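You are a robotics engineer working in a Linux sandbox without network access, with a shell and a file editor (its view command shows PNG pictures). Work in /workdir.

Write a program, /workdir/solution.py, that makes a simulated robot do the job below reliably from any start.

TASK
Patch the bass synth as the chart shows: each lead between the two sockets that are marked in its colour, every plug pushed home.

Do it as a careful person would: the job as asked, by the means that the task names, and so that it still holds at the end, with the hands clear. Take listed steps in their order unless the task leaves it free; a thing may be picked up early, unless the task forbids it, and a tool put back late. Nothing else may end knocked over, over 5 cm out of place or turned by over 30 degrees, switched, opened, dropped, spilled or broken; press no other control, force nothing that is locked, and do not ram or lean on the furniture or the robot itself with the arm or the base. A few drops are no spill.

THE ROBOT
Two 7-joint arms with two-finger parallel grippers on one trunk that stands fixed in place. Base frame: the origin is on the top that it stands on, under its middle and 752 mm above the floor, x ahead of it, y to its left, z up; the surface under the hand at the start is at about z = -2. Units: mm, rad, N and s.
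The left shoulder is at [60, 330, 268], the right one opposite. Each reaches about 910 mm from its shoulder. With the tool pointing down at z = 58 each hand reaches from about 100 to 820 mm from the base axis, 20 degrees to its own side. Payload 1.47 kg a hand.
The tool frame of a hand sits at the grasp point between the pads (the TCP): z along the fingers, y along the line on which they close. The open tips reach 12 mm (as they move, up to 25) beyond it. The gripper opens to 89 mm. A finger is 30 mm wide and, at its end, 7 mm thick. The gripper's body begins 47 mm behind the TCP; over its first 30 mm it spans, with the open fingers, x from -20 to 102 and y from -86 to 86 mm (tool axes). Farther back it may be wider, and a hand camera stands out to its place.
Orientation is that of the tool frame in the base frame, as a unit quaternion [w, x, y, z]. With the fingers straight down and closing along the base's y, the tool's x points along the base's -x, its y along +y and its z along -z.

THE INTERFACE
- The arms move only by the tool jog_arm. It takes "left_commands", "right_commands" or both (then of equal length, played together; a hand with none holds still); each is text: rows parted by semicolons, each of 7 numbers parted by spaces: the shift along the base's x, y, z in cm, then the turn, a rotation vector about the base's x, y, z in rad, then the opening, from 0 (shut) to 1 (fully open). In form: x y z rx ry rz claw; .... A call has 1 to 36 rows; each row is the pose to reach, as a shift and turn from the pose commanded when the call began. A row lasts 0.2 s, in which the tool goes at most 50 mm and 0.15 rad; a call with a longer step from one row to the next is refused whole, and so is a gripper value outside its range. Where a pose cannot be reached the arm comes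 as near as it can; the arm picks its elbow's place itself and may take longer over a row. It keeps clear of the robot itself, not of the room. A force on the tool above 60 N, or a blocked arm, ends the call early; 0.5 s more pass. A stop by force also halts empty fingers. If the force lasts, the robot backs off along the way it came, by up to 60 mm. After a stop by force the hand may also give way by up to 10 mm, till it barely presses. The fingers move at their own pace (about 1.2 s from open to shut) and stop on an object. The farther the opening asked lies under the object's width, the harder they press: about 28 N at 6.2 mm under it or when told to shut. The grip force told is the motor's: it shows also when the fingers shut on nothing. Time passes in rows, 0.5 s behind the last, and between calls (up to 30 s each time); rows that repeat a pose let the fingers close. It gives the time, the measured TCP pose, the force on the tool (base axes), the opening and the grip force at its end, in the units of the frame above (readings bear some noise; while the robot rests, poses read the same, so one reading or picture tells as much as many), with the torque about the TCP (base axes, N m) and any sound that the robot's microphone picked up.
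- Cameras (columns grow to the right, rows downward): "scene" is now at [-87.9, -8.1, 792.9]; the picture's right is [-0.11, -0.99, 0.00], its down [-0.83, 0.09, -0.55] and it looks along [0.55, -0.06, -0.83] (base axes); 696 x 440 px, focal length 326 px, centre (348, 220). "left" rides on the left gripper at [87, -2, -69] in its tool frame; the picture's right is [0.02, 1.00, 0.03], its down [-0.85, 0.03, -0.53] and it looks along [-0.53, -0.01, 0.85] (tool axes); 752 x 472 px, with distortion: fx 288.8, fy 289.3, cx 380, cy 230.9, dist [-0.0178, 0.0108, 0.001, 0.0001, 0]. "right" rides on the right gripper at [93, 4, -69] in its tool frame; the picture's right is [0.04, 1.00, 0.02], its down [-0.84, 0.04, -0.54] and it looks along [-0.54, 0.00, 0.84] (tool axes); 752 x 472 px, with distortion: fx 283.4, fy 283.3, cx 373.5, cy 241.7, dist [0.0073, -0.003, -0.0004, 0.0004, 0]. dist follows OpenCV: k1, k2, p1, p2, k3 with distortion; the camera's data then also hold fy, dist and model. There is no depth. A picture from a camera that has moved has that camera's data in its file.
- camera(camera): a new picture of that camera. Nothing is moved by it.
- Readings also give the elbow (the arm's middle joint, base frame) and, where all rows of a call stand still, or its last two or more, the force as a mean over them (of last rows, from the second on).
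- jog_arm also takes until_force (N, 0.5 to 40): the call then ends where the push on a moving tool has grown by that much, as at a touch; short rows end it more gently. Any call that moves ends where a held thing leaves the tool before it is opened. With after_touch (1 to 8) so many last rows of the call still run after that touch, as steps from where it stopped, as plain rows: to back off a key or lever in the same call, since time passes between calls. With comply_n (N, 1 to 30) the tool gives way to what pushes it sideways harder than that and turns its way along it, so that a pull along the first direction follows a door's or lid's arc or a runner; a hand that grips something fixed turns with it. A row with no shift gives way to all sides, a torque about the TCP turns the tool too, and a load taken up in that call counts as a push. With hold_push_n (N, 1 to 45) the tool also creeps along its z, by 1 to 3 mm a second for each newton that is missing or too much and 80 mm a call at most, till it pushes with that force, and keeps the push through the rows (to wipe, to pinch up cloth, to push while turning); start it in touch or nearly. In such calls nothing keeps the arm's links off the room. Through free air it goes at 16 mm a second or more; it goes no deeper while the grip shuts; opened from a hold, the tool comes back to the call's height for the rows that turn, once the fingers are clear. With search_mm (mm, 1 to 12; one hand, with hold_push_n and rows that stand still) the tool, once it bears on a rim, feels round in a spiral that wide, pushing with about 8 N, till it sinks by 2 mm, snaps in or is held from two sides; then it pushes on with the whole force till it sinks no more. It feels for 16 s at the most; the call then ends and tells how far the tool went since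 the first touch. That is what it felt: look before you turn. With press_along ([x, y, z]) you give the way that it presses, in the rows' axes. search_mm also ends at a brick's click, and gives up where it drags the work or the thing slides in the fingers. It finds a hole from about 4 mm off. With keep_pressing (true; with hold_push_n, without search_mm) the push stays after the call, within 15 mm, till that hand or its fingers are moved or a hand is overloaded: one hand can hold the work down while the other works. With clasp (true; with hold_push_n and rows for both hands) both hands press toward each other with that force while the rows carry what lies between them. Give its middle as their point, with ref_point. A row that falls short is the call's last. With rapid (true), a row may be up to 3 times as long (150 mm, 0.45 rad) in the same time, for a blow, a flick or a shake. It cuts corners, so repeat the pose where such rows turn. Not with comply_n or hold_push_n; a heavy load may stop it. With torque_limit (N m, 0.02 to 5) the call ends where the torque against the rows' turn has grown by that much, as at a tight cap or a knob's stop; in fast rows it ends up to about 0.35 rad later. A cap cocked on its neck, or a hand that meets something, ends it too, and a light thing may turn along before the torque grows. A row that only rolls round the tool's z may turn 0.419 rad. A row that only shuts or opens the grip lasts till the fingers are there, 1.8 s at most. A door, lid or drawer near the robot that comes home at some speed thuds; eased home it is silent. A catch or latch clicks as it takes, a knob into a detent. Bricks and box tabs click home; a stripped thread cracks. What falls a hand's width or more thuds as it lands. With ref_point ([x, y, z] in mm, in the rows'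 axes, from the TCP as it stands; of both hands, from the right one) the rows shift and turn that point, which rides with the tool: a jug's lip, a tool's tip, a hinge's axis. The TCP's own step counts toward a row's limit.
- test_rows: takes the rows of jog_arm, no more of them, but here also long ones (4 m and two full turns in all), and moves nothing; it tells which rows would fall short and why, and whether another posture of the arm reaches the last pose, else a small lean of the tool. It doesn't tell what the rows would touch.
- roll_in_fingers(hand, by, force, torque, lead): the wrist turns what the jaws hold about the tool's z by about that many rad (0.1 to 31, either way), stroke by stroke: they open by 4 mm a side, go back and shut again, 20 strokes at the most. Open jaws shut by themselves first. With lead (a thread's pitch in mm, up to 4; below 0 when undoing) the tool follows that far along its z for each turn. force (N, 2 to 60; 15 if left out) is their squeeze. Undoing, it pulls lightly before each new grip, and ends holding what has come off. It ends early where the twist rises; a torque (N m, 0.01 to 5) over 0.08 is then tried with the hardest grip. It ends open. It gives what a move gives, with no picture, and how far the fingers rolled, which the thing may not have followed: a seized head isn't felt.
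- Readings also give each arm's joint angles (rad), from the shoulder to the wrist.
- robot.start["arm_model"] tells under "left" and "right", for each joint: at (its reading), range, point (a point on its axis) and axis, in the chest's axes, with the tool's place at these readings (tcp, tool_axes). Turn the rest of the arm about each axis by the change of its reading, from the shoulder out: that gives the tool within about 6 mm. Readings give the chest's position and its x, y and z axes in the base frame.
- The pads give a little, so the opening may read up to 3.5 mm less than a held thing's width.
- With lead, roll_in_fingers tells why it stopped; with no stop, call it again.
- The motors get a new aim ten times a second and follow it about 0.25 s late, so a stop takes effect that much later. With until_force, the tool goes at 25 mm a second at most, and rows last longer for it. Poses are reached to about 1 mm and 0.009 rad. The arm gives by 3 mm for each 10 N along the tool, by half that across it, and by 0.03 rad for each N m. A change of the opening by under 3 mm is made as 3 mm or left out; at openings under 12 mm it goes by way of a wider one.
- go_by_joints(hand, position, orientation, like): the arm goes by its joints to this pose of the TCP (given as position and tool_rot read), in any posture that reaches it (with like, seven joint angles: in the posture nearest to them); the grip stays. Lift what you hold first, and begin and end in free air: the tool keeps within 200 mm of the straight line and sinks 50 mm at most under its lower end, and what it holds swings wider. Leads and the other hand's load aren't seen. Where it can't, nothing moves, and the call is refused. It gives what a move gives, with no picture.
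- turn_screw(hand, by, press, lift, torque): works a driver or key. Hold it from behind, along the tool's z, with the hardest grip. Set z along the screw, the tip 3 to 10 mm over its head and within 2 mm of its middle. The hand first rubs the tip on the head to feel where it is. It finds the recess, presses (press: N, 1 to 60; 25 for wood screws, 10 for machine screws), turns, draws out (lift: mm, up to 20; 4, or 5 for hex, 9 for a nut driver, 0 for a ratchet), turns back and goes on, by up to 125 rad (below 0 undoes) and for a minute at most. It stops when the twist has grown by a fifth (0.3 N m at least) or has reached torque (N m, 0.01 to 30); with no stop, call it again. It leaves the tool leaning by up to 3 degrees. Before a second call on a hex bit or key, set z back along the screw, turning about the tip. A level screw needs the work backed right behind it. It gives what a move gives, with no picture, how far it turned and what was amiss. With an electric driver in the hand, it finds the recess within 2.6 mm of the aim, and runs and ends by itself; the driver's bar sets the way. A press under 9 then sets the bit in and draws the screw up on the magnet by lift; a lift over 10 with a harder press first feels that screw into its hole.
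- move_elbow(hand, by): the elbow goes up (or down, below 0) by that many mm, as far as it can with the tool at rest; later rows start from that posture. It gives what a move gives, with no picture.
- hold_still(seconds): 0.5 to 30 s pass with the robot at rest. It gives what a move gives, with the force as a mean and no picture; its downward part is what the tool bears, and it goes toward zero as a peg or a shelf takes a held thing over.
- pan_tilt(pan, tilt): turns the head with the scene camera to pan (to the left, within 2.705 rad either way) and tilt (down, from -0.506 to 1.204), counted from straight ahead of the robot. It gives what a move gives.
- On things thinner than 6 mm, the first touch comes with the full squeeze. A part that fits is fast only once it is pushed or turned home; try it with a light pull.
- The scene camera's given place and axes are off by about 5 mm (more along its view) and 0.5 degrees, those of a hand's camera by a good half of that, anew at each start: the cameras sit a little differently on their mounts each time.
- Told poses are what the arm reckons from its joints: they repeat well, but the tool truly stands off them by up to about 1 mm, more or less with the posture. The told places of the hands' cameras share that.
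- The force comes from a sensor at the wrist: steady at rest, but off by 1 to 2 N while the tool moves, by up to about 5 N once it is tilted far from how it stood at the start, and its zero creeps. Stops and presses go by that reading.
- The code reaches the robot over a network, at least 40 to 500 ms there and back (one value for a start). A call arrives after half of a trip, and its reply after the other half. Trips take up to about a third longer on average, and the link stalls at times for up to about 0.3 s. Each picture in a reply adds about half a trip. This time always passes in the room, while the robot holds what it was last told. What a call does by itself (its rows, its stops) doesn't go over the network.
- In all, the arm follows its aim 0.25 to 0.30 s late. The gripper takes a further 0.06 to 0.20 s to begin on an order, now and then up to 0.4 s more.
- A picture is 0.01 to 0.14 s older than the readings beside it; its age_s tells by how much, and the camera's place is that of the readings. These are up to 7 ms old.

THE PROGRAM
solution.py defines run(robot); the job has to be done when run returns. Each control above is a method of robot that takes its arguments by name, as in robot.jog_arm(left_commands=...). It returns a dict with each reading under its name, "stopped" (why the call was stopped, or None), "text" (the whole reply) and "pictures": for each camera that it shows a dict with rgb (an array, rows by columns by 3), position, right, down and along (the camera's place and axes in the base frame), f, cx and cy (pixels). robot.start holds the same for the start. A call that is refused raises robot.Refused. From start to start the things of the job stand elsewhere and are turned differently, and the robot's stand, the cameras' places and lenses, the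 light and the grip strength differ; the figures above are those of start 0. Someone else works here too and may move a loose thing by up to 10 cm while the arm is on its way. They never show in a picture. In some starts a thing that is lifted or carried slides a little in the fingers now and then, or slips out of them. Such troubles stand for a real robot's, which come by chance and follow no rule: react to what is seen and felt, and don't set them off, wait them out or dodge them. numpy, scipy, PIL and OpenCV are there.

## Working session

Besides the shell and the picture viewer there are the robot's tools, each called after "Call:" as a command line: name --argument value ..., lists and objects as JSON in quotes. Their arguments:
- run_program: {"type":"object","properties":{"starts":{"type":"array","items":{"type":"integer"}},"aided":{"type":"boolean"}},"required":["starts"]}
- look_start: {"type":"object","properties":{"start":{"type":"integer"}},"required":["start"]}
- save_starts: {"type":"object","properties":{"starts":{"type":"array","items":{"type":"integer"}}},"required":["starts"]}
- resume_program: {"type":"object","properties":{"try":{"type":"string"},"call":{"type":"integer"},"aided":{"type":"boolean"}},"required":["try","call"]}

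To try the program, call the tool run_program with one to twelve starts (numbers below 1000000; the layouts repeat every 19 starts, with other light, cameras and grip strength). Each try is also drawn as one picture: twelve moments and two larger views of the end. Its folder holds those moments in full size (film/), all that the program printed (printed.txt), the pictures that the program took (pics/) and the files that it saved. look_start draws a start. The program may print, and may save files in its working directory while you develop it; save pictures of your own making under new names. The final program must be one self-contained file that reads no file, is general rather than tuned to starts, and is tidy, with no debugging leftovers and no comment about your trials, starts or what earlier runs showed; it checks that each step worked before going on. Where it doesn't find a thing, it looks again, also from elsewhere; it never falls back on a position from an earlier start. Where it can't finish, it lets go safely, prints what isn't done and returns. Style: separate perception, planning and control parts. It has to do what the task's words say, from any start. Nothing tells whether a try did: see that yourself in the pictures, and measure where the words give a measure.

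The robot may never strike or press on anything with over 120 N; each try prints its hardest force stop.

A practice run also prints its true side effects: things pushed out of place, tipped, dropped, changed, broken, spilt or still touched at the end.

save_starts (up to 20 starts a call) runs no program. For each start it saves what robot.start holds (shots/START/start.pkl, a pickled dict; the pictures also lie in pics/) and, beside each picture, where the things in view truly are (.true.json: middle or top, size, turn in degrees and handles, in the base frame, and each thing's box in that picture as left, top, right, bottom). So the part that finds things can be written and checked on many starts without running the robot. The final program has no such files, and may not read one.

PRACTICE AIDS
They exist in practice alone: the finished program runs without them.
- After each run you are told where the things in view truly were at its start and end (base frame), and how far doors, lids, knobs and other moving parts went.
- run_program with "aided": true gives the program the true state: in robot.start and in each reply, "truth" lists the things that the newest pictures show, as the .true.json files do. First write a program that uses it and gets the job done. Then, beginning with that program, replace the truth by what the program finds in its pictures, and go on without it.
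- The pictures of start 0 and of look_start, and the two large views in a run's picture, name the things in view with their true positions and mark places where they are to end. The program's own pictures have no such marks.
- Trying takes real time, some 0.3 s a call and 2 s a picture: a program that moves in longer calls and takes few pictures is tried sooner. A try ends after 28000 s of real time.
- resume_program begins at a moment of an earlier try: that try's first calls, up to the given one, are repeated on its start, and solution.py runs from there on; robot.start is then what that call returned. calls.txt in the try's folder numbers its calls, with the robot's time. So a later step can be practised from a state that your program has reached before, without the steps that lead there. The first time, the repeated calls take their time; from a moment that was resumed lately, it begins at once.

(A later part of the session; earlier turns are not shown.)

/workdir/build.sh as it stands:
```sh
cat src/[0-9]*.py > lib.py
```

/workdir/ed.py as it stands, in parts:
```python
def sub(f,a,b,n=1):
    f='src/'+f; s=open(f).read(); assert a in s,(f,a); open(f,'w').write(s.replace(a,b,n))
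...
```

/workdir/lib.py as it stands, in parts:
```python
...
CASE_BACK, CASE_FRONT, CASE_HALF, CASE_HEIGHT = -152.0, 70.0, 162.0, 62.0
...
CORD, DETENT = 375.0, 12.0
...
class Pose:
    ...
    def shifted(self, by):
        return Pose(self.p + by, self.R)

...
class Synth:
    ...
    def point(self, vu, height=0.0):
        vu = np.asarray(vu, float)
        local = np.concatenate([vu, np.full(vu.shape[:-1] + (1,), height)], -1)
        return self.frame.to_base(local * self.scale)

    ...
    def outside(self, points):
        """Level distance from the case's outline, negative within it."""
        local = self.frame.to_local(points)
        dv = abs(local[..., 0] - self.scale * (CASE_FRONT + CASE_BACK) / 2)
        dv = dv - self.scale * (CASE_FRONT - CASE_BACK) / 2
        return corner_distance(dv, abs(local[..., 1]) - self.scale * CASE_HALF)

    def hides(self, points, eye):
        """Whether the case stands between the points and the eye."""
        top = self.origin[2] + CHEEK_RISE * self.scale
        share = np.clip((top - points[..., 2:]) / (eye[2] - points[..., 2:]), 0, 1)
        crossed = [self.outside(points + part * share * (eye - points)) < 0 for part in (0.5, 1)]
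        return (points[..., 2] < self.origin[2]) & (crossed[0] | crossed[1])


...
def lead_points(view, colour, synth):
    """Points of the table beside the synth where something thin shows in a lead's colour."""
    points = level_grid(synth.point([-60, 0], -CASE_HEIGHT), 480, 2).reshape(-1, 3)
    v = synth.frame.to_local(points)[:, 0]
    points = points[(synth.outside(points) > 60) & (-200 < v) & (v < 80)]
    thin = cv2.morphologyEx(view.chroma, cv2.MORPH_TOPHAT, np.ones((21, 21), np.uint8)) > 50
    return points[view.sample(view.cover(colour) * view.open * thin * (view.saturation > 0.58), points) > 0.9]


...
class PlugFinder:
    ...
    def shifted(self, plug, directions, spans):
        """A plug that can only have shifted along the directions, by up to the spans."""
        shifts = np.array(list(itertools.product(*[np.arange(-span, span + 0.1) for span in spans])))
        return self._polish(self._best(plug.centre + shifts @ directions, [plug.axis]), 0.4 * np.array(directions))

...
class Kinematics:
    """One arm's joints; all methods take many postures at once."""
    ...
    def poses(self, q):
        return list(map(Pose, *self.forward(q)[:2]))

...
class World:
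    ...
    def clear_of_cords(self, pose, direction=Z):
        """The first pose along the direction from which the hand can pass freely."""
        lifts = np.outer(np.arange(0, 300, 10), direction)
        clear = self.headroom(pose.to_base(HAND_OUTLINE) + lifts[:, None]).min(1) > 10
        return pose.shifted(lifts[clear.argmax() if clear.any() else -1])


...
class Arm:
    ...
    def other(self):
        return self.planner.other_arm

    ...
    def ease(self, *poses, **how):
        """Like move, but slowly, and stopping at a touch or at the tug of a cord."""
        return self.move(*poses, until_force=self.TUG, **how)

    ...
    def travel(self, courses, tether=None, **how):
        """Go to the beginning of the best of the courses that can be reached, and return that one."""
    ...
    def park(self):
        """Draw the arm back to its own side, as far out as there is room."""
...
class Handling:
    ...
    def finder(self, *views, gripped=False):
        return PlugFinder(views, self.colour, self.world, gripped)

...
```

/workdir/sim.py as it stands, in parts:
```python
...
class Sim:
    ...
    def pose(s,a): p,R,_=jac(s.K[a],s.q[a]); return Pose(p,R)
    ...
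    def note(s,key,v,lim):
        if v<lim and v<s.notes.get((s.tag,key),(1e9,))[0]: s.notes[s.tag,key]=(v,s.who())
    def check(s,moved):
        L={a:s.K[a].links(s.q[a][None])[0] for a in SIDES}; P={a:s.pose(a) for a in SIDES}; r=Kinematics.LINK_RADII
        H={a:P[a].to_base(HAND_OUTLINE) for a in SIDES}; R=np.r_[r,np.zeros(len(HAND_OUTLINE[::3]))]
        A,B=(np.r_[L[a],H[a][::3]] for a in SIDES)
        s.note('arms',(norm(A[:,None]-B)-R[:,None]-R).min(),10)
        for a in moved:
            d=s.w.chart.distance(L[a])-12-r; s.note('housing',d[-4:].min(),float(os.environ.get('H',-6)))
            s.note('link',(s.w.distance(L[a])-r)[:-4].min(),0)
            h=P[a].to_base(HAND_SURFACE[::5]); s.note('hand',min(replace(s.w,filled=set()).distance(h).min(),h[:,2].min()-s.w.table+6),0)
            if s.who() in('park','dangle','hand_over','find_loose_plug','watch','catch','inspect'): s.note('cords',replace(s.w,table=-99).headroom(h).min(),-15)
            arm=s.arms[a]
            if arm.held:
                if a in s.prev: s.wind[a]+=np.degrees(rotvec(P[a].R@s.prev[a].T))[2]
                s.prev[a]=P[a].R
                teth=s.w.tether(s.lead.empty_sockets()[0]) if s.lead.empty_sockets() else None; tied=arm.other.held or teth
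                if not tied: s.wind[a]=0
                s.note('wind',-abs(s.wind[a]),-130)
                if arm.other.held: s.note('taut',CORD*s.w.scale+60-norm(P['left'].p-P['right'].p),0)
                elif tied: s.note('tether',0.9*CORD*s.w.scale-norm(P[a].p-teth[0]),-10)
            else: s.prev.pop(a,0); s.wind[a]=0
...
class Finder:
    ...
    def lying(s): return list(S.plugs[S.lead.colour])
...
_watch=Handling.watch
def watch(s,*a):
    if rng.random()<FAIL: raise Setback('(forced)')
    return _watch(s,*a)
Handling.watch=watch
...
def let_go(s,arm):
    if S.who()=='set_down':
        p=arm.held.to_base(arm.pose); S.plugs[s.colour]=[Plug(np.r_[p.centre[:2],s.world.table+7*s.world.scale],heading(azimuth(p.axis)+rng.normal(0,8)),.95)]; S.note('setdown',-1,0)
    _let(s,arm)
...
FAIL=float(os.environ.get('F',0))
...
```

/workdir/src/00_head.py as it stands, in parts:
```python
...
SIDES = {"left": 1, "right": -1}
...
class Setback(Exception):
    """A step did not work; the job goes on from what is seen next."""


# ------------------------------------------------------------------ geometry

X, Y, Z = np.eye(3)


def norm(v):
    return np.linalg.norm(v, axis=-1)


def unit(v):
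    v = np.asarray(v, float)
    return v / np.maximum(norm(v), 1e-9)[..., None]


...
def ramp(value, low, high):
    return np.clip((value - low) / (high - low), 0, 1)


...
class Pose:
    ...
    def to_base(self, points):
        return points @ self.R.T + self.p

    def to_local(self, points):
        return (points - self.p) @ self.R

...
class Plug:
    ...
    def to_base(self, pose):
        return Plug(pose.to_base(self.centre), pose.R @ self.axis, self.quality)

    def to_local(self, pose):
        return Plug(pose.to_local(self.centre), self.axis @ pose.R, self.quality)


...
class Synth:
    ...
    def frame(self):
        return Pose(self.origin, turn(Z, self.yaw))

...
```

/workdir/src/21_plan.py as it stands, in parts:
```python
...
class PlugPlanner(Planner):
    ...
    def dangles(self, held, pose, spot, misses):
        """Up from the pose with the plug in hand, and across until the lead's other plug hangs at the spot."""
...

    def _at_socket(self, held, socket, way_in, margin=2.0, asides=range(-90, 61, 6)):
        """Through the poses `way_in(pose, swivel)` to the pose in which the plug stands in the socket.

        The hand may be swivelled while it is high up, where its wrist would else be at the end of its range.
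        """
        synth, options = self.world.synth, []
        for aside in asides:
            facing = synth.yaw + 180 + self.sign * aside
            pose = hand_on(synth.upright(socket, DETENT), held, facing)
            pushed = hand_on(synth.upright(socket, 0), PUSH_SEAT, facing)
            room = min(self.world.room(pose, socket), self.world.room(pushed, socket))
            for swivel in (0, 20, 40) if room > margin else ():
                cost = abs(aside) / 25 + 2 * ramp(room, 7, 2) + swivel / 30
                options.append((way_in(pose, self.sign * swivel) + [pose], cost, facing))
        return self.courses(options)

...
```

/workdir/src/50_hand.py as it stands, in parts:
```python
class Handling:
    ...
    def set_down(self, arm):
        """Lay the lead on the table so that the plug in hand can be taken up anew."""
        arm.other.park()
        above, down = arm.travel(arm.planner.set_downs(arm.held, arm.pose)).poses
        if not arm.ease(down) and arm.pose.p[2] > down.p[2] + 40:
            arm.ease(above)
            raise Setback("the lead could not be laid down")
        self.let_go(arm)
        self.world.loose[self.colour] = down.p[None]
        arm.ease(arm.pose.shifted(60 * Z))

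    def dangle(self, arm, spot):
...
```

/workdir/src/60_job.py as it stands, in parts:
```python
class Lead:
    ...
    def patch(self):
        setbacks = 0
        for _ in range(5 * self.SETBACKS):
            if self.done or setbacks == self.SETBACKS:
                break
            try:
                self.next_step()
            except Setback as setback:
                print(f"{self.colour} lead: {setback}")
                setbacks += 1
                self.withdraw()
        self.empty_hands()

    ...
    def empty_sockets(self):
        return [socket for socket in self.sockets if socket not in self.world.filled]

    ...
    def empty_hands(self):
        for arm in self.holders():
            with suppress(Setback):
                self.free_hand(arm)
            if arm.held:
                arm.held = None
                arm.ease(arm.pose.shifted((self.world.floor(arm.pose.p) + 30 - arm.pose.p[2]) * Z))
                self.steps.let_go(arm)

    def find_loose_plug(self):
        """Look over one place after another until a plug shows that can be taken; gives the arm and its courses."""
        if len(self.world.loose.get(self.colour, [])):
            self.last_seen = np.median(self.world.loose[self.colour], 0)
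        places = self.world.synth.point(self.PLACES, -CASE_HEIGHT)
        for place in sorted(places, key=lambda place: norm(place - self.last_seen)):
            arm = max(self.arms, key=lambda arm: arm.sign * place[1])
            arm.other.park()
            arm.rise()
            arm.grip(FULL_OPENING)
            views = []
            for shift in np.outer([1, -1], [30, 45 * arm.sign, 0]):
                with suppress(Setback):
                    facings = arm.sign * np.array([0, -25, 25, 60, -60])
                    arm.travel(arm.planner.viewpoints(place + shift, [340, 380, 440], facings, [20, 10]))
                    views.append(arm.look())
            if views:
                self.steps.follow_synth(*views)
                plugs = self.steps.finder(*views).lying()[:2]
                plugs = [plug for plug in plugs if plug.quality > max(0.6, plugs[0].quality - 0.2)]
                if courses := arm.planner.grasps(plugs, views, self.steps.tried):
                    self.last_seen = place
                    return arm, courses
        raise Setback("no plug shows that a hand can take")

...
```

View /workdir/v/t.jpg

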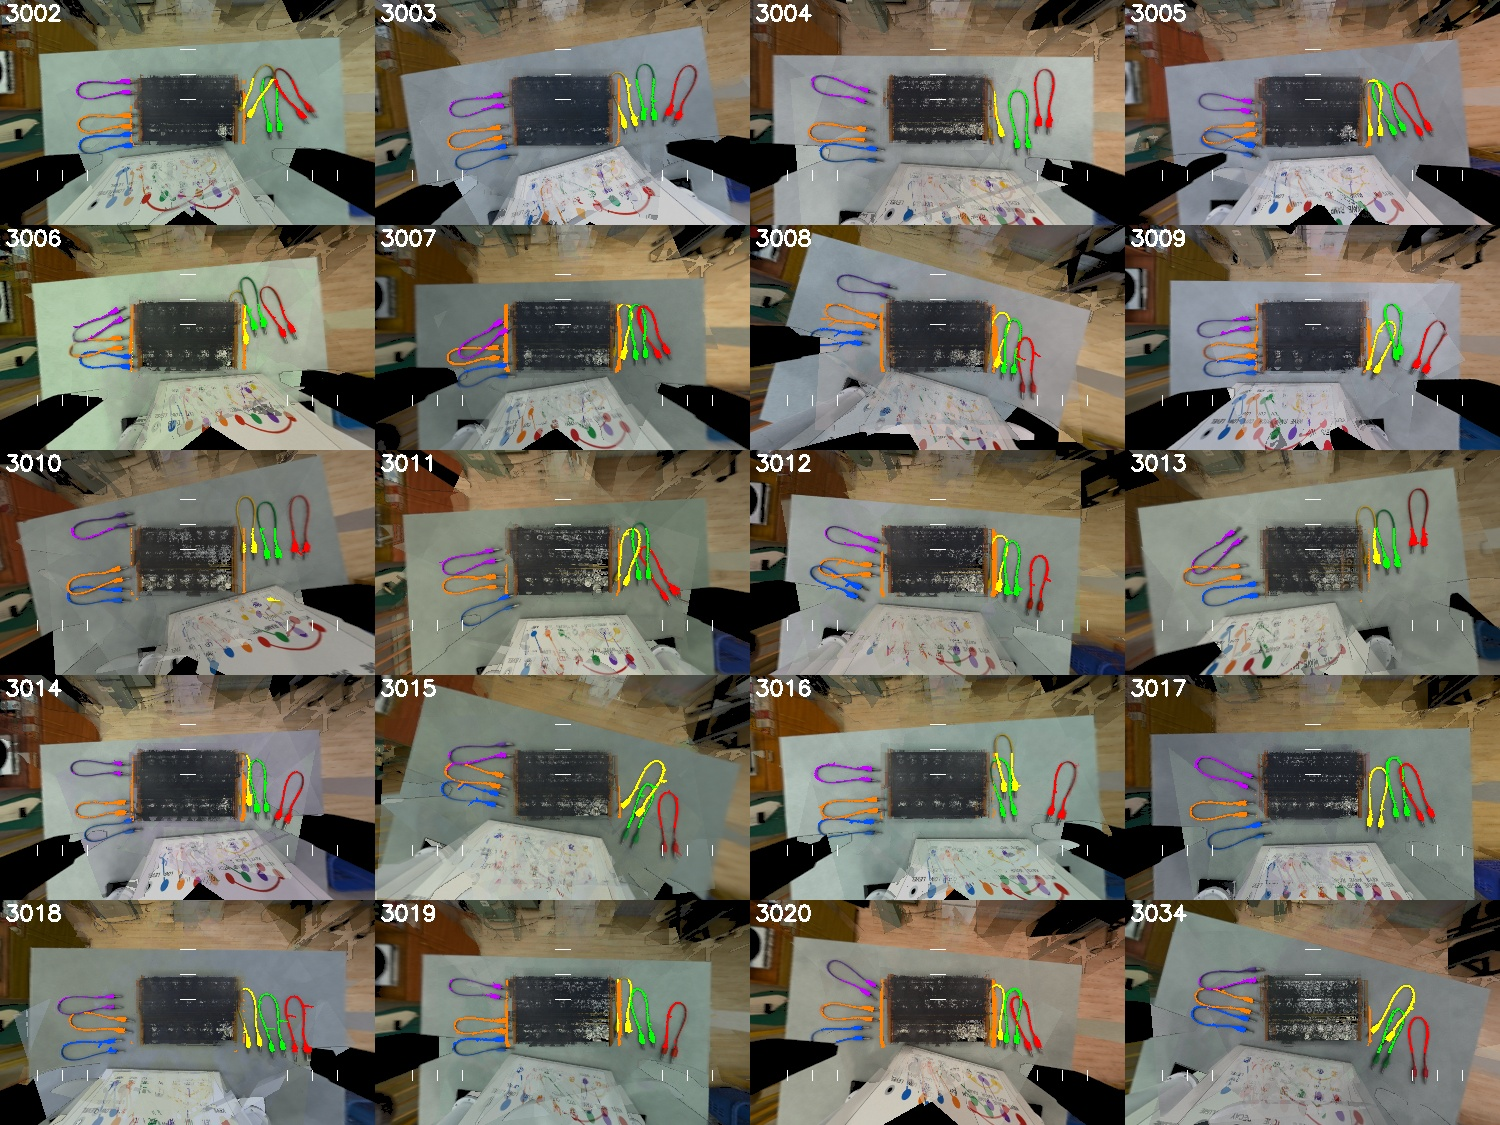

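```bash
cd /workdir && cat ed.py && cat > e.py <<'EOF'
from ed import *
sub('11_panel','''    points = points[(synth.outside(points) > 60) & (-200 < v) & (v < 80)]
''','''    points = points[(synth.outside(points) > 40) & (-200 < v) & (v < 130)]
    points = points[~replace(synth, scale=1.05 * synth.scale).hides(points, view.camera.p)]
''')
EOF
python3 e.py && sh build.sh && ls -d runs/026_* runs/027_* | xargs -P 2 -n 10 python3 -W ignore t44.py | sort; cat sim2.py simall.sh; ls exp; cat exp/e0.py exp/e12.py mk.sh
```

```text
def sub(f,a,b,n=1):
    f='src/'+f; s=open(f).read(); assert a in s,(f,a); open(f,'w').write(s.replace(a,b,n))
def between(f,a,b,new):
    f='src/'+f; s=open(f).read(); i=s.index(a); j=s.index(b,i+1) if b else len(s); open(f,'w').write(s[:i]+new+s[j:])
"""Dry run of the survey from saved start postures."""
from sim import *
import sim
def survey(n):
    T=W[n%19]; true=replace(T,filled=set(),home=set(),loose={})
    S=Sim(n,true); sim.S=S; S.prev={}; S.wind={a:0 for a in SIDES}
    w=World(table=0.0); arms=both_arms(S,w); S.arms={a.side:a for a in arms}
    looks=[]
    class V:
        def __init__(s,arm): s.side=arm.side; s.who=S.who(); looks.append(s)
        def calibrate(s,c): pass
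    Arm.look=lambda a:V(a)
    sv=Survey(S,arms,w); lib.find_synth=real_find; spot=sv.spot_synth(); sv.spot_synth=lambda:spot
    NEED=int(os.environ.get('NEED',2))
    lib.read_chart=lambda views:true.chart if len(views)>=NEED else None
    lib.find_synth=lambda v,z:spot
    lib.fit_survey=lambda v,r:(true.synth,{s:Calibration() for s in SIDES})
    lib.lead_points=lambda *a:np.zeros((0,3)); lib.PanelPrint=lambda *a:None
    note=S.note
    S.note=lambda key,v,lim:note(key,v,{'link':15,'hand':15,'housing':2,'arms':20}.get(key,lim))
    S.tag='start'; S.check(list(SIDES)); S.tag='s'
    try: sv.run(); res='ok'
    except Setback as e: res='FAILED '+str(e)
    for a in arms: a.park()
    print(n,n%19,res,f'{S.calls}c',dict(Counter(v.side[0]+v.who[5:6] for v in looks)),*[f'{t}:{key}={v:.0f}@{who}' for (t,key),(v,who) in S.notes.items()],flush=True)
real_find=lib.find_synth
for n in map(int,sys.argv[1:]): survey(n)
# simall.sh from to
sh build.sh; export NOBUILD=1
python3 sim.py $(seq $1 2 $2) > v/s1.txt 2>&1 & python3 sim.py $(seq $(($1+1)) 2 $2) > v/s2.txt 2>&1; wait
sort -n v/s1.txt v/s2.txt | sed 's/the right arm found no way/R-noway/g; s/the left arm found no way/L-noway/g' | cut -c1-${3:-330}
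cam.py
dbg.py
e0.py
e1.py
e10.py
e11.py
e12.py
e2.py
e3.py
e4.py
e5.py
e6.py
e7.py
e8.py
e9.py
lib0.py

Lead.SETBACKS=7
STAGES=['over','second','hoist','holder','lift','catcher']; PLAN={}
def release(steps,stage,arm):
    if PLAN.get(steps.colour)==stage:
        PLAN.pop(steps.colour); log('   !! TEST release at',stage)
        if stage=='lift': arm.ease(arm.pose.shifted(90*Z))
        h=arm.held; arm.held=None
        arm.grip(45); arm.jog(rest=4); arm.grip(0)
        arm.held=h; arm.jog()
_po=patching_order; _ps=patch_synth
def patch_synth(robot,arms,world):
    global SEED; SEED=int(abs(robot.start['left_position'][1])*10)%6
    return _ps(robot,arms,world)
def patching_order(patch):
    o=_po(patch); PLAN.update({c:STAGES[(k+SEED)%6] for k,c in enumerate(o)}); print(*[c[0]+':'+s for c,s in PLAN.items()]); return o
def dangle(self, arm, spot):
    release(self,'lift',arm)
    course = arm.travel(arm.planner.dangles(arm.held, arm.pose, spot, self.misses[arm] - 1))
    self.world.loose.pop(self.colour, None)
    release(self,'hoist',arm)
    if not arm.ease(course.poses[1]):
        raise Setback("the lead could not be carried over the synth")
    release(self,'over',arm)
Handling.dangle=dangle
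_bo=Handling.bring_over
def bring_over(self,arm,socket):
    if arm.other.held: release(self,'holder',arm.other)
    else: release(self,'second',arm)
    f=_bo(self,arm,socket)
    if arm.other.held: release(self,'catcher',arm)
    return f
Handling.bring_over=bring_over
_p7=Lead.patch
def after(self):
    self.passes=getattr(self,'passes',0)+1
    if self.passes>2 or self.done: return
    _p7(self)
    scene(self.arms[0].robot,'after')
Lead.patch=after
sh build.sh; cat lib.py $1 exp/dbg.py > solution.py; python3 -m py_compile solution.pyTraceback (most recent call last):
  File "/workdir/e.py", line 2, in <module>
    sub('11_panel','''    points = points[(synth.outside(points) > 60) & (-200 < v) & (v < 80)]
    ~~~^^^^^^^^^^^^^^^^^^^^^^^^^^^^^^^^^^^^^^^^^^^^^^^^^^^^^^^^^^^^^^^^^^^^^^^^^^^^^^^^^^^^^^^^
    ''','''    points = points[(synth.outside(points) > 40) & (-200 < v) & (v < 130)]
    ^^^^^^^^^^^^^^^^^^^^^^^^^^^^^^^^^^^^^^^^^^^^^^^^^^^^^^^^^^^^^^^^^^^^^^^^^^^^^^^^^
        points = points[~replace(synth, scale=1.05 * synth.scale).hides(points, view.camera.p)]
        ^^^^^^^^^^^^^^^^^^^^^^^^^^^^^^^^^^^^^^^^^^^^^^^^^^^^^^^^^^^^^^^^^^^^^^^^^^^^^^^^^^^^^^^
    ''')
    ^^^^
  File "/workdir/ed.py", line 2, in sub
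    f='src/'+f; s=open(f).read(); assert a in s,(f,a); open(f,'w').write(s.replace(a,b,n))
                  ~~~~^^^
FileNotFoundError: [Errno 2] No such file or directory: 'src/11_panel'
```

```bash
cd /workdir && sed -i "s/'11_panel'/'11_panel.py'/" e.py && python3 e.py && sh build.sh && ls -d runs/026_* runs/027_* | xargs -P 2 -n 10 python3 -W ignore t44.py | sort; cat exp/dbg.py
```

```text
026_start3003 1 [527.  34.  52.] -10 r 0/676 o 1426/0 y 0/2397 g 0/1883 b 367/0 p 723/0 [4, 27, 47] [-1, 21, 43]
026_start3008 6 [475. 122.  58.] 20 r 0/680 o 1993/5 y 0/1245 g 0/1741 b 1039/0 p 257/0 [6, 25, 46] [3, 20, 44]
026_start3009 7 [ 548. -131.   64.] -4 r 0/1048 o 950/0 y 0/1444 g 0/1968 b 607/0 p 515/0 [-5, 21, 45] [-1, 19, 45]
026_start3010 8 [490. 147.  58.] -8 r 0/469 o 1512/0 y 0/1763 g 0/1389 b 1050/0 p 1061/0 [4, 24, 45] [2, 22, 44]
026_start3011 9 [550. -17.  57.] -9 r 0/1427 o 1319/13 y 0/1879 g 0/1697 b 109/0 p 557/0 [6, 27, 45] [6, 26, 48]
026_start3013 11 [ 474. -167.   51.] -10 r 0/1292 o 818/0 y 0/1900 g 0/1916 b 943/0 p 548/0 [2, 23, 46] [2, 21, 45]
026_start3014 12 [562.   4.  59.] -6 r 0/814 o 1229/0 y 0/1198 g 0/1074 b 87/0 p 149/0 [0, 26, 46] [1, 24, 45]
026_start3015 13 [539.  -1.  57.] 21 r 0/578 o 1616/0 y 0/2289 g 0/464 b 1164/0 p 597/0 [2, 23, 44] [3, 23, 45]
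026_start3019 17 [568.  14.  61.] 8 r 0/550 o 1691/0 y 0/2394 g 0/1837 b 798/0 p 301/0 [5, 26, 47] [5, 26, 47]
026_start3020 18 [519.  88.  59.] 8 r 0/1554 o 1096/8 y 0/1150 g 0/1469 b 484/0 p 998/0 [2, 22, 45] [1, 21, 44]
027_start3002 0 [529. -67.  60.] -2 r 0/1300 o 1635/50 y 0/1755 g 0/1159 b 1198/0 p 882/0 [1, 24, 45] [8, 26, 47]
027_start3004 2 [579.  59.  54.] 4 r 0/1587 o 755/0 y 0/1440 g 0/1389 b 390/0 p 639/0 [1, 25, 45] [1, 22, 44]
027_start3005 3 [549. -23.  61.] 0 r 0/1905 o 1022/0 y 0/2266 g 0/1616 b 493/0 p 629/0 [9, 30, 49] [8, 26, 49]
027_start3006 4 [504.  87.  58.] -5 r 0/1598 o 1639/0 y 0/1036 g 0/1555 b 1585/0 p 761/0 [3, 23, 46] [5, 23, 46]
027_start3007 5 [550. -30.  64.] 2 r 2/1621 o 1346/2 y 0/1370 g 0/1431 b 415/0 p 1495/0 [5, 25, 46] [6, 25, 47]
027_start3012 10 [538.   2.  55.] 11 r 0/977 o 1835/0 y 0/1555 g 0/2163 b 1693/0 p 999/0 [5, 27, 47] [2, 24, 46]
027_start3016 14 [534.  72.  59.] -6 r 0/1047 o 1598/0 y 0/2901 g 0/2088 b 476/0 p 851/0 [6, 24, 46] [2, 22, 44]
027_start3017 15 [557.   0.  52.] 4 r 0/1859 o 1553/12 y 0/2058 g 0/2052 b 618/0 p 1115/0 [6, 26, 48] [8, 25, 47]
027_start3018 16 [ 531. -149.   49.] -5 r 0/1295 o 1319/0 y 0/1827 g 0/1494 b 688/0 p 146/0 [2, 25, 47] [7, 26, 49]
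027_start3034 13 [539.  -1.  57.] 21 r 1/592 o 1636/1 y 0/2323 g 0/472 b 1517/0 p 666/0 [1, 23, 44] [2, 23, 46]


# ---- development instrumentation (not part of the final program)
import pickle, time, sys, traceback
np.set_printoptions(suppress=True, precision=1, linewidth=200)
LOG = open("log.txt", "w")
_print = print
def log(*a):
    _print(*a, file=LOG, flush=True)
def print(*a):
    (log if ' lead: ' in str(a[0]) else _print)(*a)
CALLS = [0]; LIB = run.__code__.co_firstlineno + 14
class Spy:
    def __init__(s, robot):
        s._r = robot; s.start = robot.start; s.Refused = robot.Refused
    def __getattr__(s, name):
        def call(**k):
            CALLS[0] += 1
            who = '<'.join([f.name for f in traceback.extract_stack()[-2:-8:-1] if f.name not in ('jog', 'move', 'ease', '_call', '<genexpr>', 'after', 'plug_in', 'wrapped', 'next_step', 'patch', 'run') and f.lineno < LIB][:3])
            how = {a: b for a, b in k.items() if a not in ('left_commands', 'right_commands', 'hand', 'position', 'orientation', 'like', 'press_along')}
            try:
                r = getattr(s._r, name)(**k)
            except s.Refused as e:
                log(f'#{CALLS[0]}', who, 'REFUSED', e, np.array(k.get('position', [])), np.round(k.get('like', []), 2).tolist()); raise
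            side = k.get('hand') or next((a[:-9] for a in k if a.endswith('_commands')), 'right'); oth = 'left' if side == 'right' else 'right'
            Spy.time = r.get('time_s', getattr(Spy, 'time', 0))
            if name != 'camera':
                extra = [l.replace("; the commanded pose now lies on the row's line, as far along as the tool got", '').replace('the force on the tool changed by as much as was asked', 'FORCE')[:170] for l in r['text'].split('\n') if not l.startswith(('left_', 'right_', 'chest', 'head', 'time_s', 'left joints', 'right joints', 'truth', 'stops so far'))]
                q = np.array(r[side + '_joint angles'])
                log(f'#{CALLS[0]}', r['time_s'], side[0], who, r[side + '_position'], 'F', r[side + '_force'], 'w', r[side + '_gripper_width'], *(('q', q) if 'travel' in who else ()), *(('M', r[side + '_moment']) if 'rise' in who or 'sink' in who or r['stopped'] else ()), *(('other', r[oth + '_position'], r[oth + '_force']) if oth + '_commands' in k or norm(np.array(r[oth + '_force'])) > 2.5 else ()),
                    'dq %.2f' % abs(q - k['like']).max() if 'like' in k else '', how or '', extra or '')
            else:
                Spy.last = r
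            return r
        return call
_look = Arm.look
def look(self):
    v = _look(self); w = self.planner.world
    who = [f.name for f in traceback.extract_stack()[:-1] if f.name[0] != '<'][-1]
    v.name = f'v{CALLS[0]:04d}_{who}'
    pickle.dump(dict(pic=Spy.last['pictures'][self.side], side=self.side, tool=(self.pose.p, self.pose.R), width=self.width, seat=self.calibration.seat, gains=self.calibration.gains, hues=self.calibration.hues,
                     synth=w.synth and (w.synth.origin, w.synth.yaw, w.synth.scale), table=w.table, filled=set(w.filled), time=Spy.time, q=self.q, held=self.held and (self.held.centre, self.held.axis),
                     chart=w.chart and (w.chart.frame.p, w.chart.frame.R, w.chart.pitch, w.chart.patch), truth=Spy.last.get('truth')), open(v.name + '.pkl', 'wb'))
    log('   pic', v.name, Spy.time)
    return v
Arm.look = look
def show(x):
    if isinstance(x, Plug): return 'Plug(%s %s q%.2f)' % (x.centre, np.round(x.axis, 2).tolist(), x.quality)
    if isinstance(x, Synth): return 'Synth(%s %.1f)' % (x.origin, x.yaw)
    if isinstance(x, Grasp): return 'Grasp(%s lean %.0f roll %d)' % (show(x.plug), np.degrees(np.arctan2(x.held.axis[2], x.held.axis[0])), x.roll)
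    if isinstance(x, Course): return 'Course(cost %.1f %s q %s z %s)' % (x.cost, show(x.detail), x.first, x.poses[0].R[:, 2])
    if isinstance(x, (list, tuple)): return '[' + ' '.join(map(show, x)) + ']' if len(x) < 5 else f'<{len(x)}>'
    if isinstance(x, (float, np.floating)): return '%.2f' % x
    if isinstance(x, (View, Pose)) or callable(x): return ''
    if isinstance(x, Arm): return x.side
    return str(x)
def trace(cls, name, args=False):
    f = getattr(cls, name, None)
    if f is None: return
    def wrapped(self, *a, **k):
        try: r = f(self, *a, **k)
        except Setback as e:
            log('   !!', name, e)
            if name == 'next_step': scene(self.arms[0].robot, 'setback')
            raise
        if name != 'next_step': log('   >', name, *(map(show, a) if args else ()), '=', show(r))
        return r
    setattr(cls, name, wrapped)
for n in ('lying', 'again', 'hanging'): trace(PlugFinder, n, n == 'hanging')
_shifted = PlugFinder.shifted
def shifted(self, plug, d, sp):
    r = _shifted(self, plug, d, sp); log('   > shifted', np.array(d) @ (r.centre - plug.centre), 'q%.2f' % r.quality); return r
PlugFinder.shifted = shifted
trace(PanelPrint, 'locate'); trace(Arm, 'travel'); trace(Handling, 'gap_under', True); trace(Lead, 'next_step')
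_patch = Lead.patch
def patch(self):
    log('=====', self.colour); return _patch(self)
Lead.patch = patch
def scene(robot, tag):
    r = robot.camera(camera='scene'); cv2.imwrite(f'v{CALLS[0]:04d}_{tag}_scene.png', np.array(r['pictures']['scene']['rgb'], np.uint8)[..., ::-1])
_ease = Arm.ease
def ease(self, *a, **k):
    ok = _ease(self, *a, **k)
    if not ok:
        text = self.text
        for a in (self, self.other):
            if not a.parked: a.look()
        scene(self.robot, 'ease'); self.text = text
    return ok
Arm.ease = ease
_run = run
def run(robot):
    t = time.time()
    try: _run(Spy(robot))
    except Exception: log(traceback.format_exc()); print(traceback.format_exc()[-400:])
    print('real %.0f s, cpu %.0f s, %d MB' % (time.time() - t, time.process_time(), __import__('resource').getrusage(0).ru_maxrss // 1024))
```

```bash
cd /workdir && cat > e.py <<'EOF'
from ed import *
sub('00_head.py','''    """A step did not work; the job goes on from what is seen next."""
''','''    """A step did not work; the job goes on from what is seen next."""

    weight = 1


class NotFound(Setback):
    """A search of the whole table was in vain."""

    weight = 6
''')
sub('60_job.py','setbacks == self.SETBACKS','setbacks >= self.SETBACKS')
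sub('60_job.py','setbacks += 1','setbacks += setback.weight')
sub('60_job.py','raise Setback("no plug shows that a hand can take")','raise NotFound("no plug shows that a hand can take")')
sub('60_job.py','''                plugs = self.steps.finder(*views).lying()[:2]
''','''                plugs = [plug for plug in self.steps.finder(*views).lying() if arm.sign * plug.centre[1] > -120][:2]
''')
EOF
python3 e.py; python3 - <<'EOF'
s=open('/workdir/sim.py').read()
s=s.replace("""            if arm.held:
                if a in s.prev""","""            if arm.held and not arm.other.held and len(s.lead.empty_sockets())==2:
                pl=arm.held.to_base(P[a]); A=pl.centre-75*pl.axis*[1,1,0]*ramp(pl.centre[2]-s.w.table,0,150); L=float(os.environ.get('L',400)); h=A[2]-s.w.table
                if getattr(s,'free',None) is None: s.free=pl.centre.copy()
                r=np.sqrt(max(L*L-h*h,0)); d=(s.free-A)*[1,1,0]
                if norm(d)>r: s.free=A+unit(d)*r
                if h>L or not hasattr(s,'ext'): s.ext=np.array([-999.,0])
                loc=s.w.synth.frame.to_local(s.free); s.ext=np.maximum(s.ext,[loc[0],abs(loc[1])])
            elif not arm.held and not arm.other.held: s.free=None; s.ext=np.array([-999.,0])
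            if arm.held:
                if a in s.prev""")
s=s.replace("S.note('setdown',-1,0)","S.note('setdown(v%.0f u%.0f end u%.0f)'%(*S.ext,abs(s.world.synth.frame.to_local(S.free)[1])),-1,0)")
s=s.replace("P={a:s.pose(a) for a in SIDES}; r=Kinematics.LINK_RADII","P={a:s.pose(a) for a in SIDES}; r=Kinematics.LINK_RADII")
s=s.replace("L=float(os.environ.get('L',400)); h=A","LL=400.; h=A").replace("r=np.sqrt(max(L*L-h*h,0)); d=","rr=np.sqrt(max(LL*LL-h*h,0)); d=").replace("if norm(d)>r: s.free=A+unit(d)*r","if norm(d)>rr: s.free=A+unit(d)*rr").replace("if h>L or","if h>LL or")
s=s.replace("""def watch(s,*a):
    if rng.random()<FAIL:""","""def watch(s,*a):
    s.n=getattr(s,'n',0)+1
    if rng.random()<FAIL or s.n<=int(os.environ.get('MISS',0)):""")
open('/workdir/sim.py','w').write(s)
EOF
time MISS=3 sh simall.sh 0 9 600
```

```text
0 OK 584c 2151s cpu24 111MB y:setdown(v80 u267 end u267)=-1@set_down p:setdown(v75 u464 end u464)=-1@set_down g:setdown(v73 u265 end u265)=-1@set_down o:setdown(v40 u303 end u303)=-1@set_down b:setdown(v41 u303 end u303)=-1@set_down r:setdown(v73 u265 end u265)=-1@set_down
1 OK 603c 2153s cpu30 132MB y:setdown(v112 u281 end u281)=-1@set_down p:setdown(v-31 u366 end u366)=-1@set_down g:setdown(v96 u315 end u315)=-1@set_down o:setdown(v-39 u385 end u385)=-1@set_down b:setdown(v-39 u385 end u385)=-1@set_down r:setdown(v96 u315 end u315)=-1@set_down
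2 OK 607c 2162s cpu25 111MB y:setdown(v-123 u232 end u232)=-1@set_down y:setdown(v8 u291 end u291)=-1@set_down p:setdown(v62 u238 end u238)=-1@set_down g:setdown(v-7 u231 end u231)=-1@set_down o:setdown(v62 u237 end u237)=-1@set_down b:setdown(v62 u237 end u237)=-1@set_down r:setdown(v-86 u370 end u370)=-1@set_down r:setdown(v-4 u231 end u231)=-1@set_down
3 OK 597c 2173s cpu34 132MB y:setdown(v68 u274 end u274)=-1@set_down p:setdown(v95 u391 end u391)=-1@set_down g:setdown(v44 u263 end u263)=-1@set_down o:setdown(v56 u276 end u276)=-1@set_down b:setdown(v56 u277 end u277)=-1@set_down r:setdown(v44 u263 end u263)=-1@set_down
4 OK 598c 2215s cpu35 135MB y:hand=-3@pick_up y:setdown(v-64 u237 end u237)=-1@set_down y:setdown(v104 u241 end u241)=-1@set_down p:setdown(v-130 u566 end u566)=-1@set_down g:setdown(v128 u250 end u250)=-1@set_down o:setdown(v23 u38 end u38)=-1@set_down b:setdown(v87 u115 end u115)=-1@set_down r:setdown(v125 u219 end u219)=-1@set_down
5 OK 595c 2191s cpu25 132MB y:setdown(v64 u446 end u446)=-1@set_down p:setdown(v125 u465 end u465)=-1@set_down g:setdown(v38 u278 end u278)=-1@set_down o:setdown(v63 u281 end u281)=-1@set_down b:setdown(v63 u281 end u281)=-1@set_down r:setdown(v38 u278 end u278)=-1@set_down
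6 OK 602c 2246s cpu37 135MB y:setdown(v20 u461 end u461)=-1@set_down p:setdown(v100 u72 end u72)=-1@set_down g:setdown(v-21 u339 end u339)=-1@set_down o:setdown(v100 u72 end u72)=-1@set_down b:setdown(v158 u351 end u351)=-1@set_down r:setdown(v-22 u341 end u341)=-1@set_down
7 OK 591c 2188s cpu28 132MB y:setdown(v103 u272 end u272)=-1@set_down p:setdown(v20 u347 end u347)=-1@set_down g:setdown(v84 u268 end u268)=-1@set_down o:setdown(v17 u350 end u350)=-1@set_down b:setdown(v19 u352 end u352)=-1@set_down r:setdown(v84 u268 end u268)=-1@set_down
8 OK 569c 2120s cpu30 135MB y:setdown(v132 u319 end u319)=-1@set_down p:setdown(v41 u7 end u4)=-1@set_down g:setdown(v135 u248 end u248)=-1@set_down o:setdown(v-59 u417 end u417)=-1@set_down o:housing=-11@insert b:setdown(v-151 u475 end u475)=-1@set_down r:setdown(v128 u264 end u264)=-1@set_down
9 OK 574c 2142s cpu28 132MB y:setdown(v46 u386 end u386)=-1@set_down p:setdown(v55 u380 end u380)=-1@set_down g:setdown(v68 u247 end u247)=-1@set_down o:setdown(v32 u273 end u273)=-1@set_down b:setdown(v32 u273 end u273)=-1@set_down r:setdown(v118 u429 end u429)=-1@set_down
real	2m30.552s
user	4m53.039s
sys	0m0.700s
```

```bash
cd /workdir && cat > e.py <<'EOF'
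from ed import *
sub('21_plan.py','''    def _at_socket(self''','''    def landings(self, held, pose, place):
        """Like dangles, and then straight down until the lead's other plug lies at that place."""
        courses = sorted(self.dangles(held, pose, place + 290 * Z, 0), key=lambda course: course.cost)
        return self.courses([(course.poses + [self.world.clear_of_cords(course.poses[1].shifted(-460 * Z))],
                              course.cost, None) for course in courses[:30]])

    def _at_socket(self''')
sub('50_hand.py','''        """Lay the lead on the table so that the plug in hand can be taken up anew."""
        arm.other.park()
''','''        """Lay the lead on the table so that the plug in hand can be taken up anew.

        From afar, the other plug is first landed beside the synth: over the table's edge it would pull the lead off.
        """
        arm.other.park()
        beside = self.world.synth.point([-70, 320 * arm.sign], -CASE_HEIGHT)
        if norm(arm.pose.p - beside) > CORD:
            if not arm.ease(*arm.travel(arm.planner.landings(arm.held, arm.pose, beside)).poses[1:]):
                raise Setback("the lead could not be carried aside")
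''')
EOF
python3 e.py; time MISS=3 sh simall.sh 0 18 900 | sed 's/=-1@set_down//g; s/setdown//g; s/ end u[0-9]*//g'
```

```text
0 OK 606c 2207s cpu26 111MB y:(v-74 u327) p:(v-70 u318) g:(v-74 u327) o:(v-70 u318) b:(v-70 u318) r:(v-74 u327)
1 OK 606c 2231s cpu32 136MB y:(v-66 u330) p:(v-76 u323) g:(v-66 u330) o:(v-76 u323) b:(v-76 u323) r:(v-66 u330)
2 OK 607c 2197s cpu26 111MB y:(v-123 u232) y:(v-74 u313) p:(v-68 u304) g:(v-68 u304) o:(v-68 u304) b:(v-68 u304) r:(v-86 u370) r:(v-68 u304)
3 OK 610c 2235s cpu37 136MB y:(v-75 u332) p:(v-76 u332) g:(v-76 u334) o:(v-76 u332) b:(v-76 u332) r:(v-76 u334)
4 OK 627c 2337s cpu40 137MB y:hand=-3@pick_up y:(v-64 u237) y:(v-76 u341) p:(v-168 u542) g:(v-77 u342) o:(v-77 u340) b:(v-77 u340) r:(v-76 u341)
5 OK 611c 2259s cpu26 136MB y:(v-77 u338) p:(v-76 u338) g:(v-78 u339) o:(v-79 u343) b:(v-79 u343) r:(v-78 u339)
6 OK 620c 2325s cpu40 137MB y:(v-83 u339) p:(v-75 u344) g:(v-83 u339) o:(v-75 u344) b:(v-75 u344) r:(v-83 u339)
7 OK 603c 2273s cpu29 136MB y:(v-76 u338) p:(v-73 u344) g:(v-76 u338) o:(v-73 u344) b:(v-73 u344) r:(v-76 u338)
8 OK 576c 2203s cpu33 138MB y:(v-65 u320) p:(v-75 u317) g:(v-65 u320) o:(v-75 u317) o:housing=-11@insert b:(v-75 u317) r:(v-65 u320)
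9 OK 582c 2200s cpu31 138MB y:(v-73 u326) p:(v-76 u324) g:(v-73 u326) o:(v-76 u324) b:(v-76 u324) r:(v-73 u326)
10 OK 612c 2250s cpu30 138MB y:(v-77 u334) p:(v-75 u336) g:(v-77 u334) o:(v-75 u336) b:(v-75 u336) r:(v-77 u334)
11 OK 617c 2331s cpu53 141MB y:(v-70 u314) p:(v-69 u318) g:(v-71 u315) o:(v-69 u318) b:(v-68 u314) r:(v-70 u314) [red:L-noway@hand_over]x4
12 OK 579c 2232s cpu36 138MB y:(v-68 u393) p:(v-78 u347) g:(v-77 u347) o:(v-78 u347) b:(v-78 u347) r:(v-77 u347)
13 OK 591c 2135s cpu28 141MB y:(v-77 u307) p:(v-66 u303) g:(v-76 u306) o:(v-66 u303) b:(v-59 u312) r:(v-76 u306)
14 OK 579c 2169s cpu34 138MB y:(v-65 u322) p:(v-74 u315) g:(v-65 u317) o:(v-74 u315) b:(v-74 u315) r:(v-65 u317)
15 OK 586c 2114s cpu34 141MB y:(v-70 u306) p:(v-68 u304) g:(v-70 u306) o:(v-68 u304) b:(v-68 u304) r:(v-70 u306)
16 OK 584c 2198s cpu41 144MB y:(v-73 u317) p:(v-68 u321) g:(v-73 u317) o:(v-68 u321) b:(v-68 u321) r:(v-72 u316) [red:L-noway@hand_over]x1
17 OK 603c 2236s cpu26 141MB y:(v-114 u263) y:(v-77 u338) p:(v-75 u339) g:(v-78 u339) o:(v-75 u339) b:(v-75 u339) r:(v-77 u338)
18 OK 617c 2275s cpu26 144MB y:(v-77 u337) p:(v-75 u338) g:(v-77 u337) o:(v-75 u338) b:(v-75 u338) r:(v-77 u337)
real	5m31.611s
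user	10m22.926s
sys	0m0.993s
```

```bash
cd /workdir && sed -i 's/shifted(-460 \* Z)/shifted(-520 * Z)/' src/21_plan.py && sh build.sh && export NOBUILD=1 && (MISS=3 V=1 python3 sim.py 4 > v/s4.txt & MISS=3 V=1 python3 sim.py 12 > v/s12.txt; wait); tail -qn1 v/s4.txt v/s12.txt | sed 's/=-1@set_down//g; s/setdown//g'; grep -E '^ +p .*set_down' v/s4.txt | cut -c1-150; grep -E '^ +y .*set_down' v/s12.txt | cut -c1-150
```

```text
4 FAILED 448c 1687s cpu39 135MB y:hand=-3@pick_up y:(v-64 u237 end u237) y:link=-2@empty_hands p:(v-77 u340 end u340) g:link=-2@empty_hands g:hand=-3@empty_hands o:(v-77 u340 end u340) b:(v-77 u340 end u340) r:link=-2@empty_hands r:hand=-3@empty_hands [yellow:the right arm found no way@set_down]x9 [green:the right arm found no way@set_down]x9 [red:the right arm found no way@set_down]x9
12 FAILED 420c 1611s cpu37 135MB y:(v-77 u347 end u347) p:link=-3@empty_hands p:hand=-3@empty_hands g:(v-77 u347 end u347) o:link=-3@empty_hands o:hand=-11@empty_hands b:link=-3@empty_hands b:hand=-11@empty_hands r:(v-77 u347 end u347) [purple:the left arm found no way@set_down]x9 [orange:the left arm found no way@set_down]x9 [blue:the left arm found no way@set_down]x9
   p glide<travel<set_down<free_hand l [518. -34. 713.] [ 0.8 -0.1 -0.2  1.4  0.1  0.7 -0.2] 
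   p glide<travel<set_down<free_hand l [512.  26. 711.] [ 0.9 -0.2 -0.4  1.5  0.7  0.7 -0.8] 
   p set_down<free_hand<next_step<patch l [486. 385. 191.] [ 1.1 -0.8 -1.7  2.5  0.7  0.8 -2.2] 
   p glide<travel<set_down<free_hand l [458. 523. 180.] [ 1.3 -0.9 -2.   1.9  0.3  1.3 -2.2] 
   p glide<travel<set_down<free_hand l [347. 648. 216.] [ 1.3 -0.9 -2.1  1.4  0.   1.9 -2.2] 
   p swing<glide<travel<set_down l [347. 648. 216.] [ 1.6 -0.7 -2.6  1.4  0.3  2.  -2.4] 
   p set_down<free_hand<next_step<patch l [347. 557.  34.] [ 1.7 -0.8 -2.6  1.9  0.2  1.5 -2.6] 
   p grip<let_go<set_down<free_hand l [347. 557.  34.] [ 1.7 -0.8 -2.6  1.9  0.2  1.5 -2.6] 
   p set_down<free_hand<next_step<patch l [347. 557.  94.] [ 1.6 -0.6 -2.5  1.9  0.3  1.6 -2.6] 
   y glide<travel<set_down<free_hand r [566.  94. 712.] [ 0.5  0.2  0.2  1.1  0.1  0.7 -0.1] 
   y swing<glide<travel<set_down r [566.  94. 712.] [ 0.8  0.2 -0.1  1.1  0.2  0.7 -0.2] 
   y glide<travel<set_down<free_hand r [561.  94. 720.] [ 0.6  0.2 -0.   1.1  0.7  0.7 -0.7] 
   y swing<glide<travel<set_down r [561.  94. 720.] [ 0.9  0.2 -0.4  1.1  0.8  0.8 -0.7] 
   y set_down<free_hand<next_step<patch r [ 473. -285.  200.] [ 1.1 -0.8 -1.4  2.6  1.   0.6 -2.3] 
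   y glide<travel<set_down<free_hand r [ 554. -338.  287.] [ 1.5 -0.9 -1.8  2.   0.6  1.2 -2.3] 
   y glide<travel<set_down<free_hand r [ 558. -396.  247.] [ 1.9 -1.1 -2.   1.4  0.2  1.7 -2.3] 
   y glide<travel<set_down<free_hand r [ 523. -449.  224.] [ 2.3 -1.2 -2.1  0.7 -0.2  2.3 -2.3] 
   y swing<glide<travel<set_down r [ 523. -449.  224.] [ 2.5 -1.1 -2.6  0.7  0.1  2.3 -2.4] 
   y set_down<free_hand<next_step<patch r [ 455. -381.   33.] [ 2.4 -0.9 -2.6  1.6  0.1  1.7 -2.6] 
   y grip<let_go<set_down<free_hand r [ 455. -381.   33.] [ 2.4 -0.9 -2.6  1.6  0.1  1.7 -2.6] 
   y set_down<free_hand<next_step<patch r [ 455. -381.   93.] [ 2.3 -0.8 -2.6  1.6  0.1  1.7 -2.6] 
```

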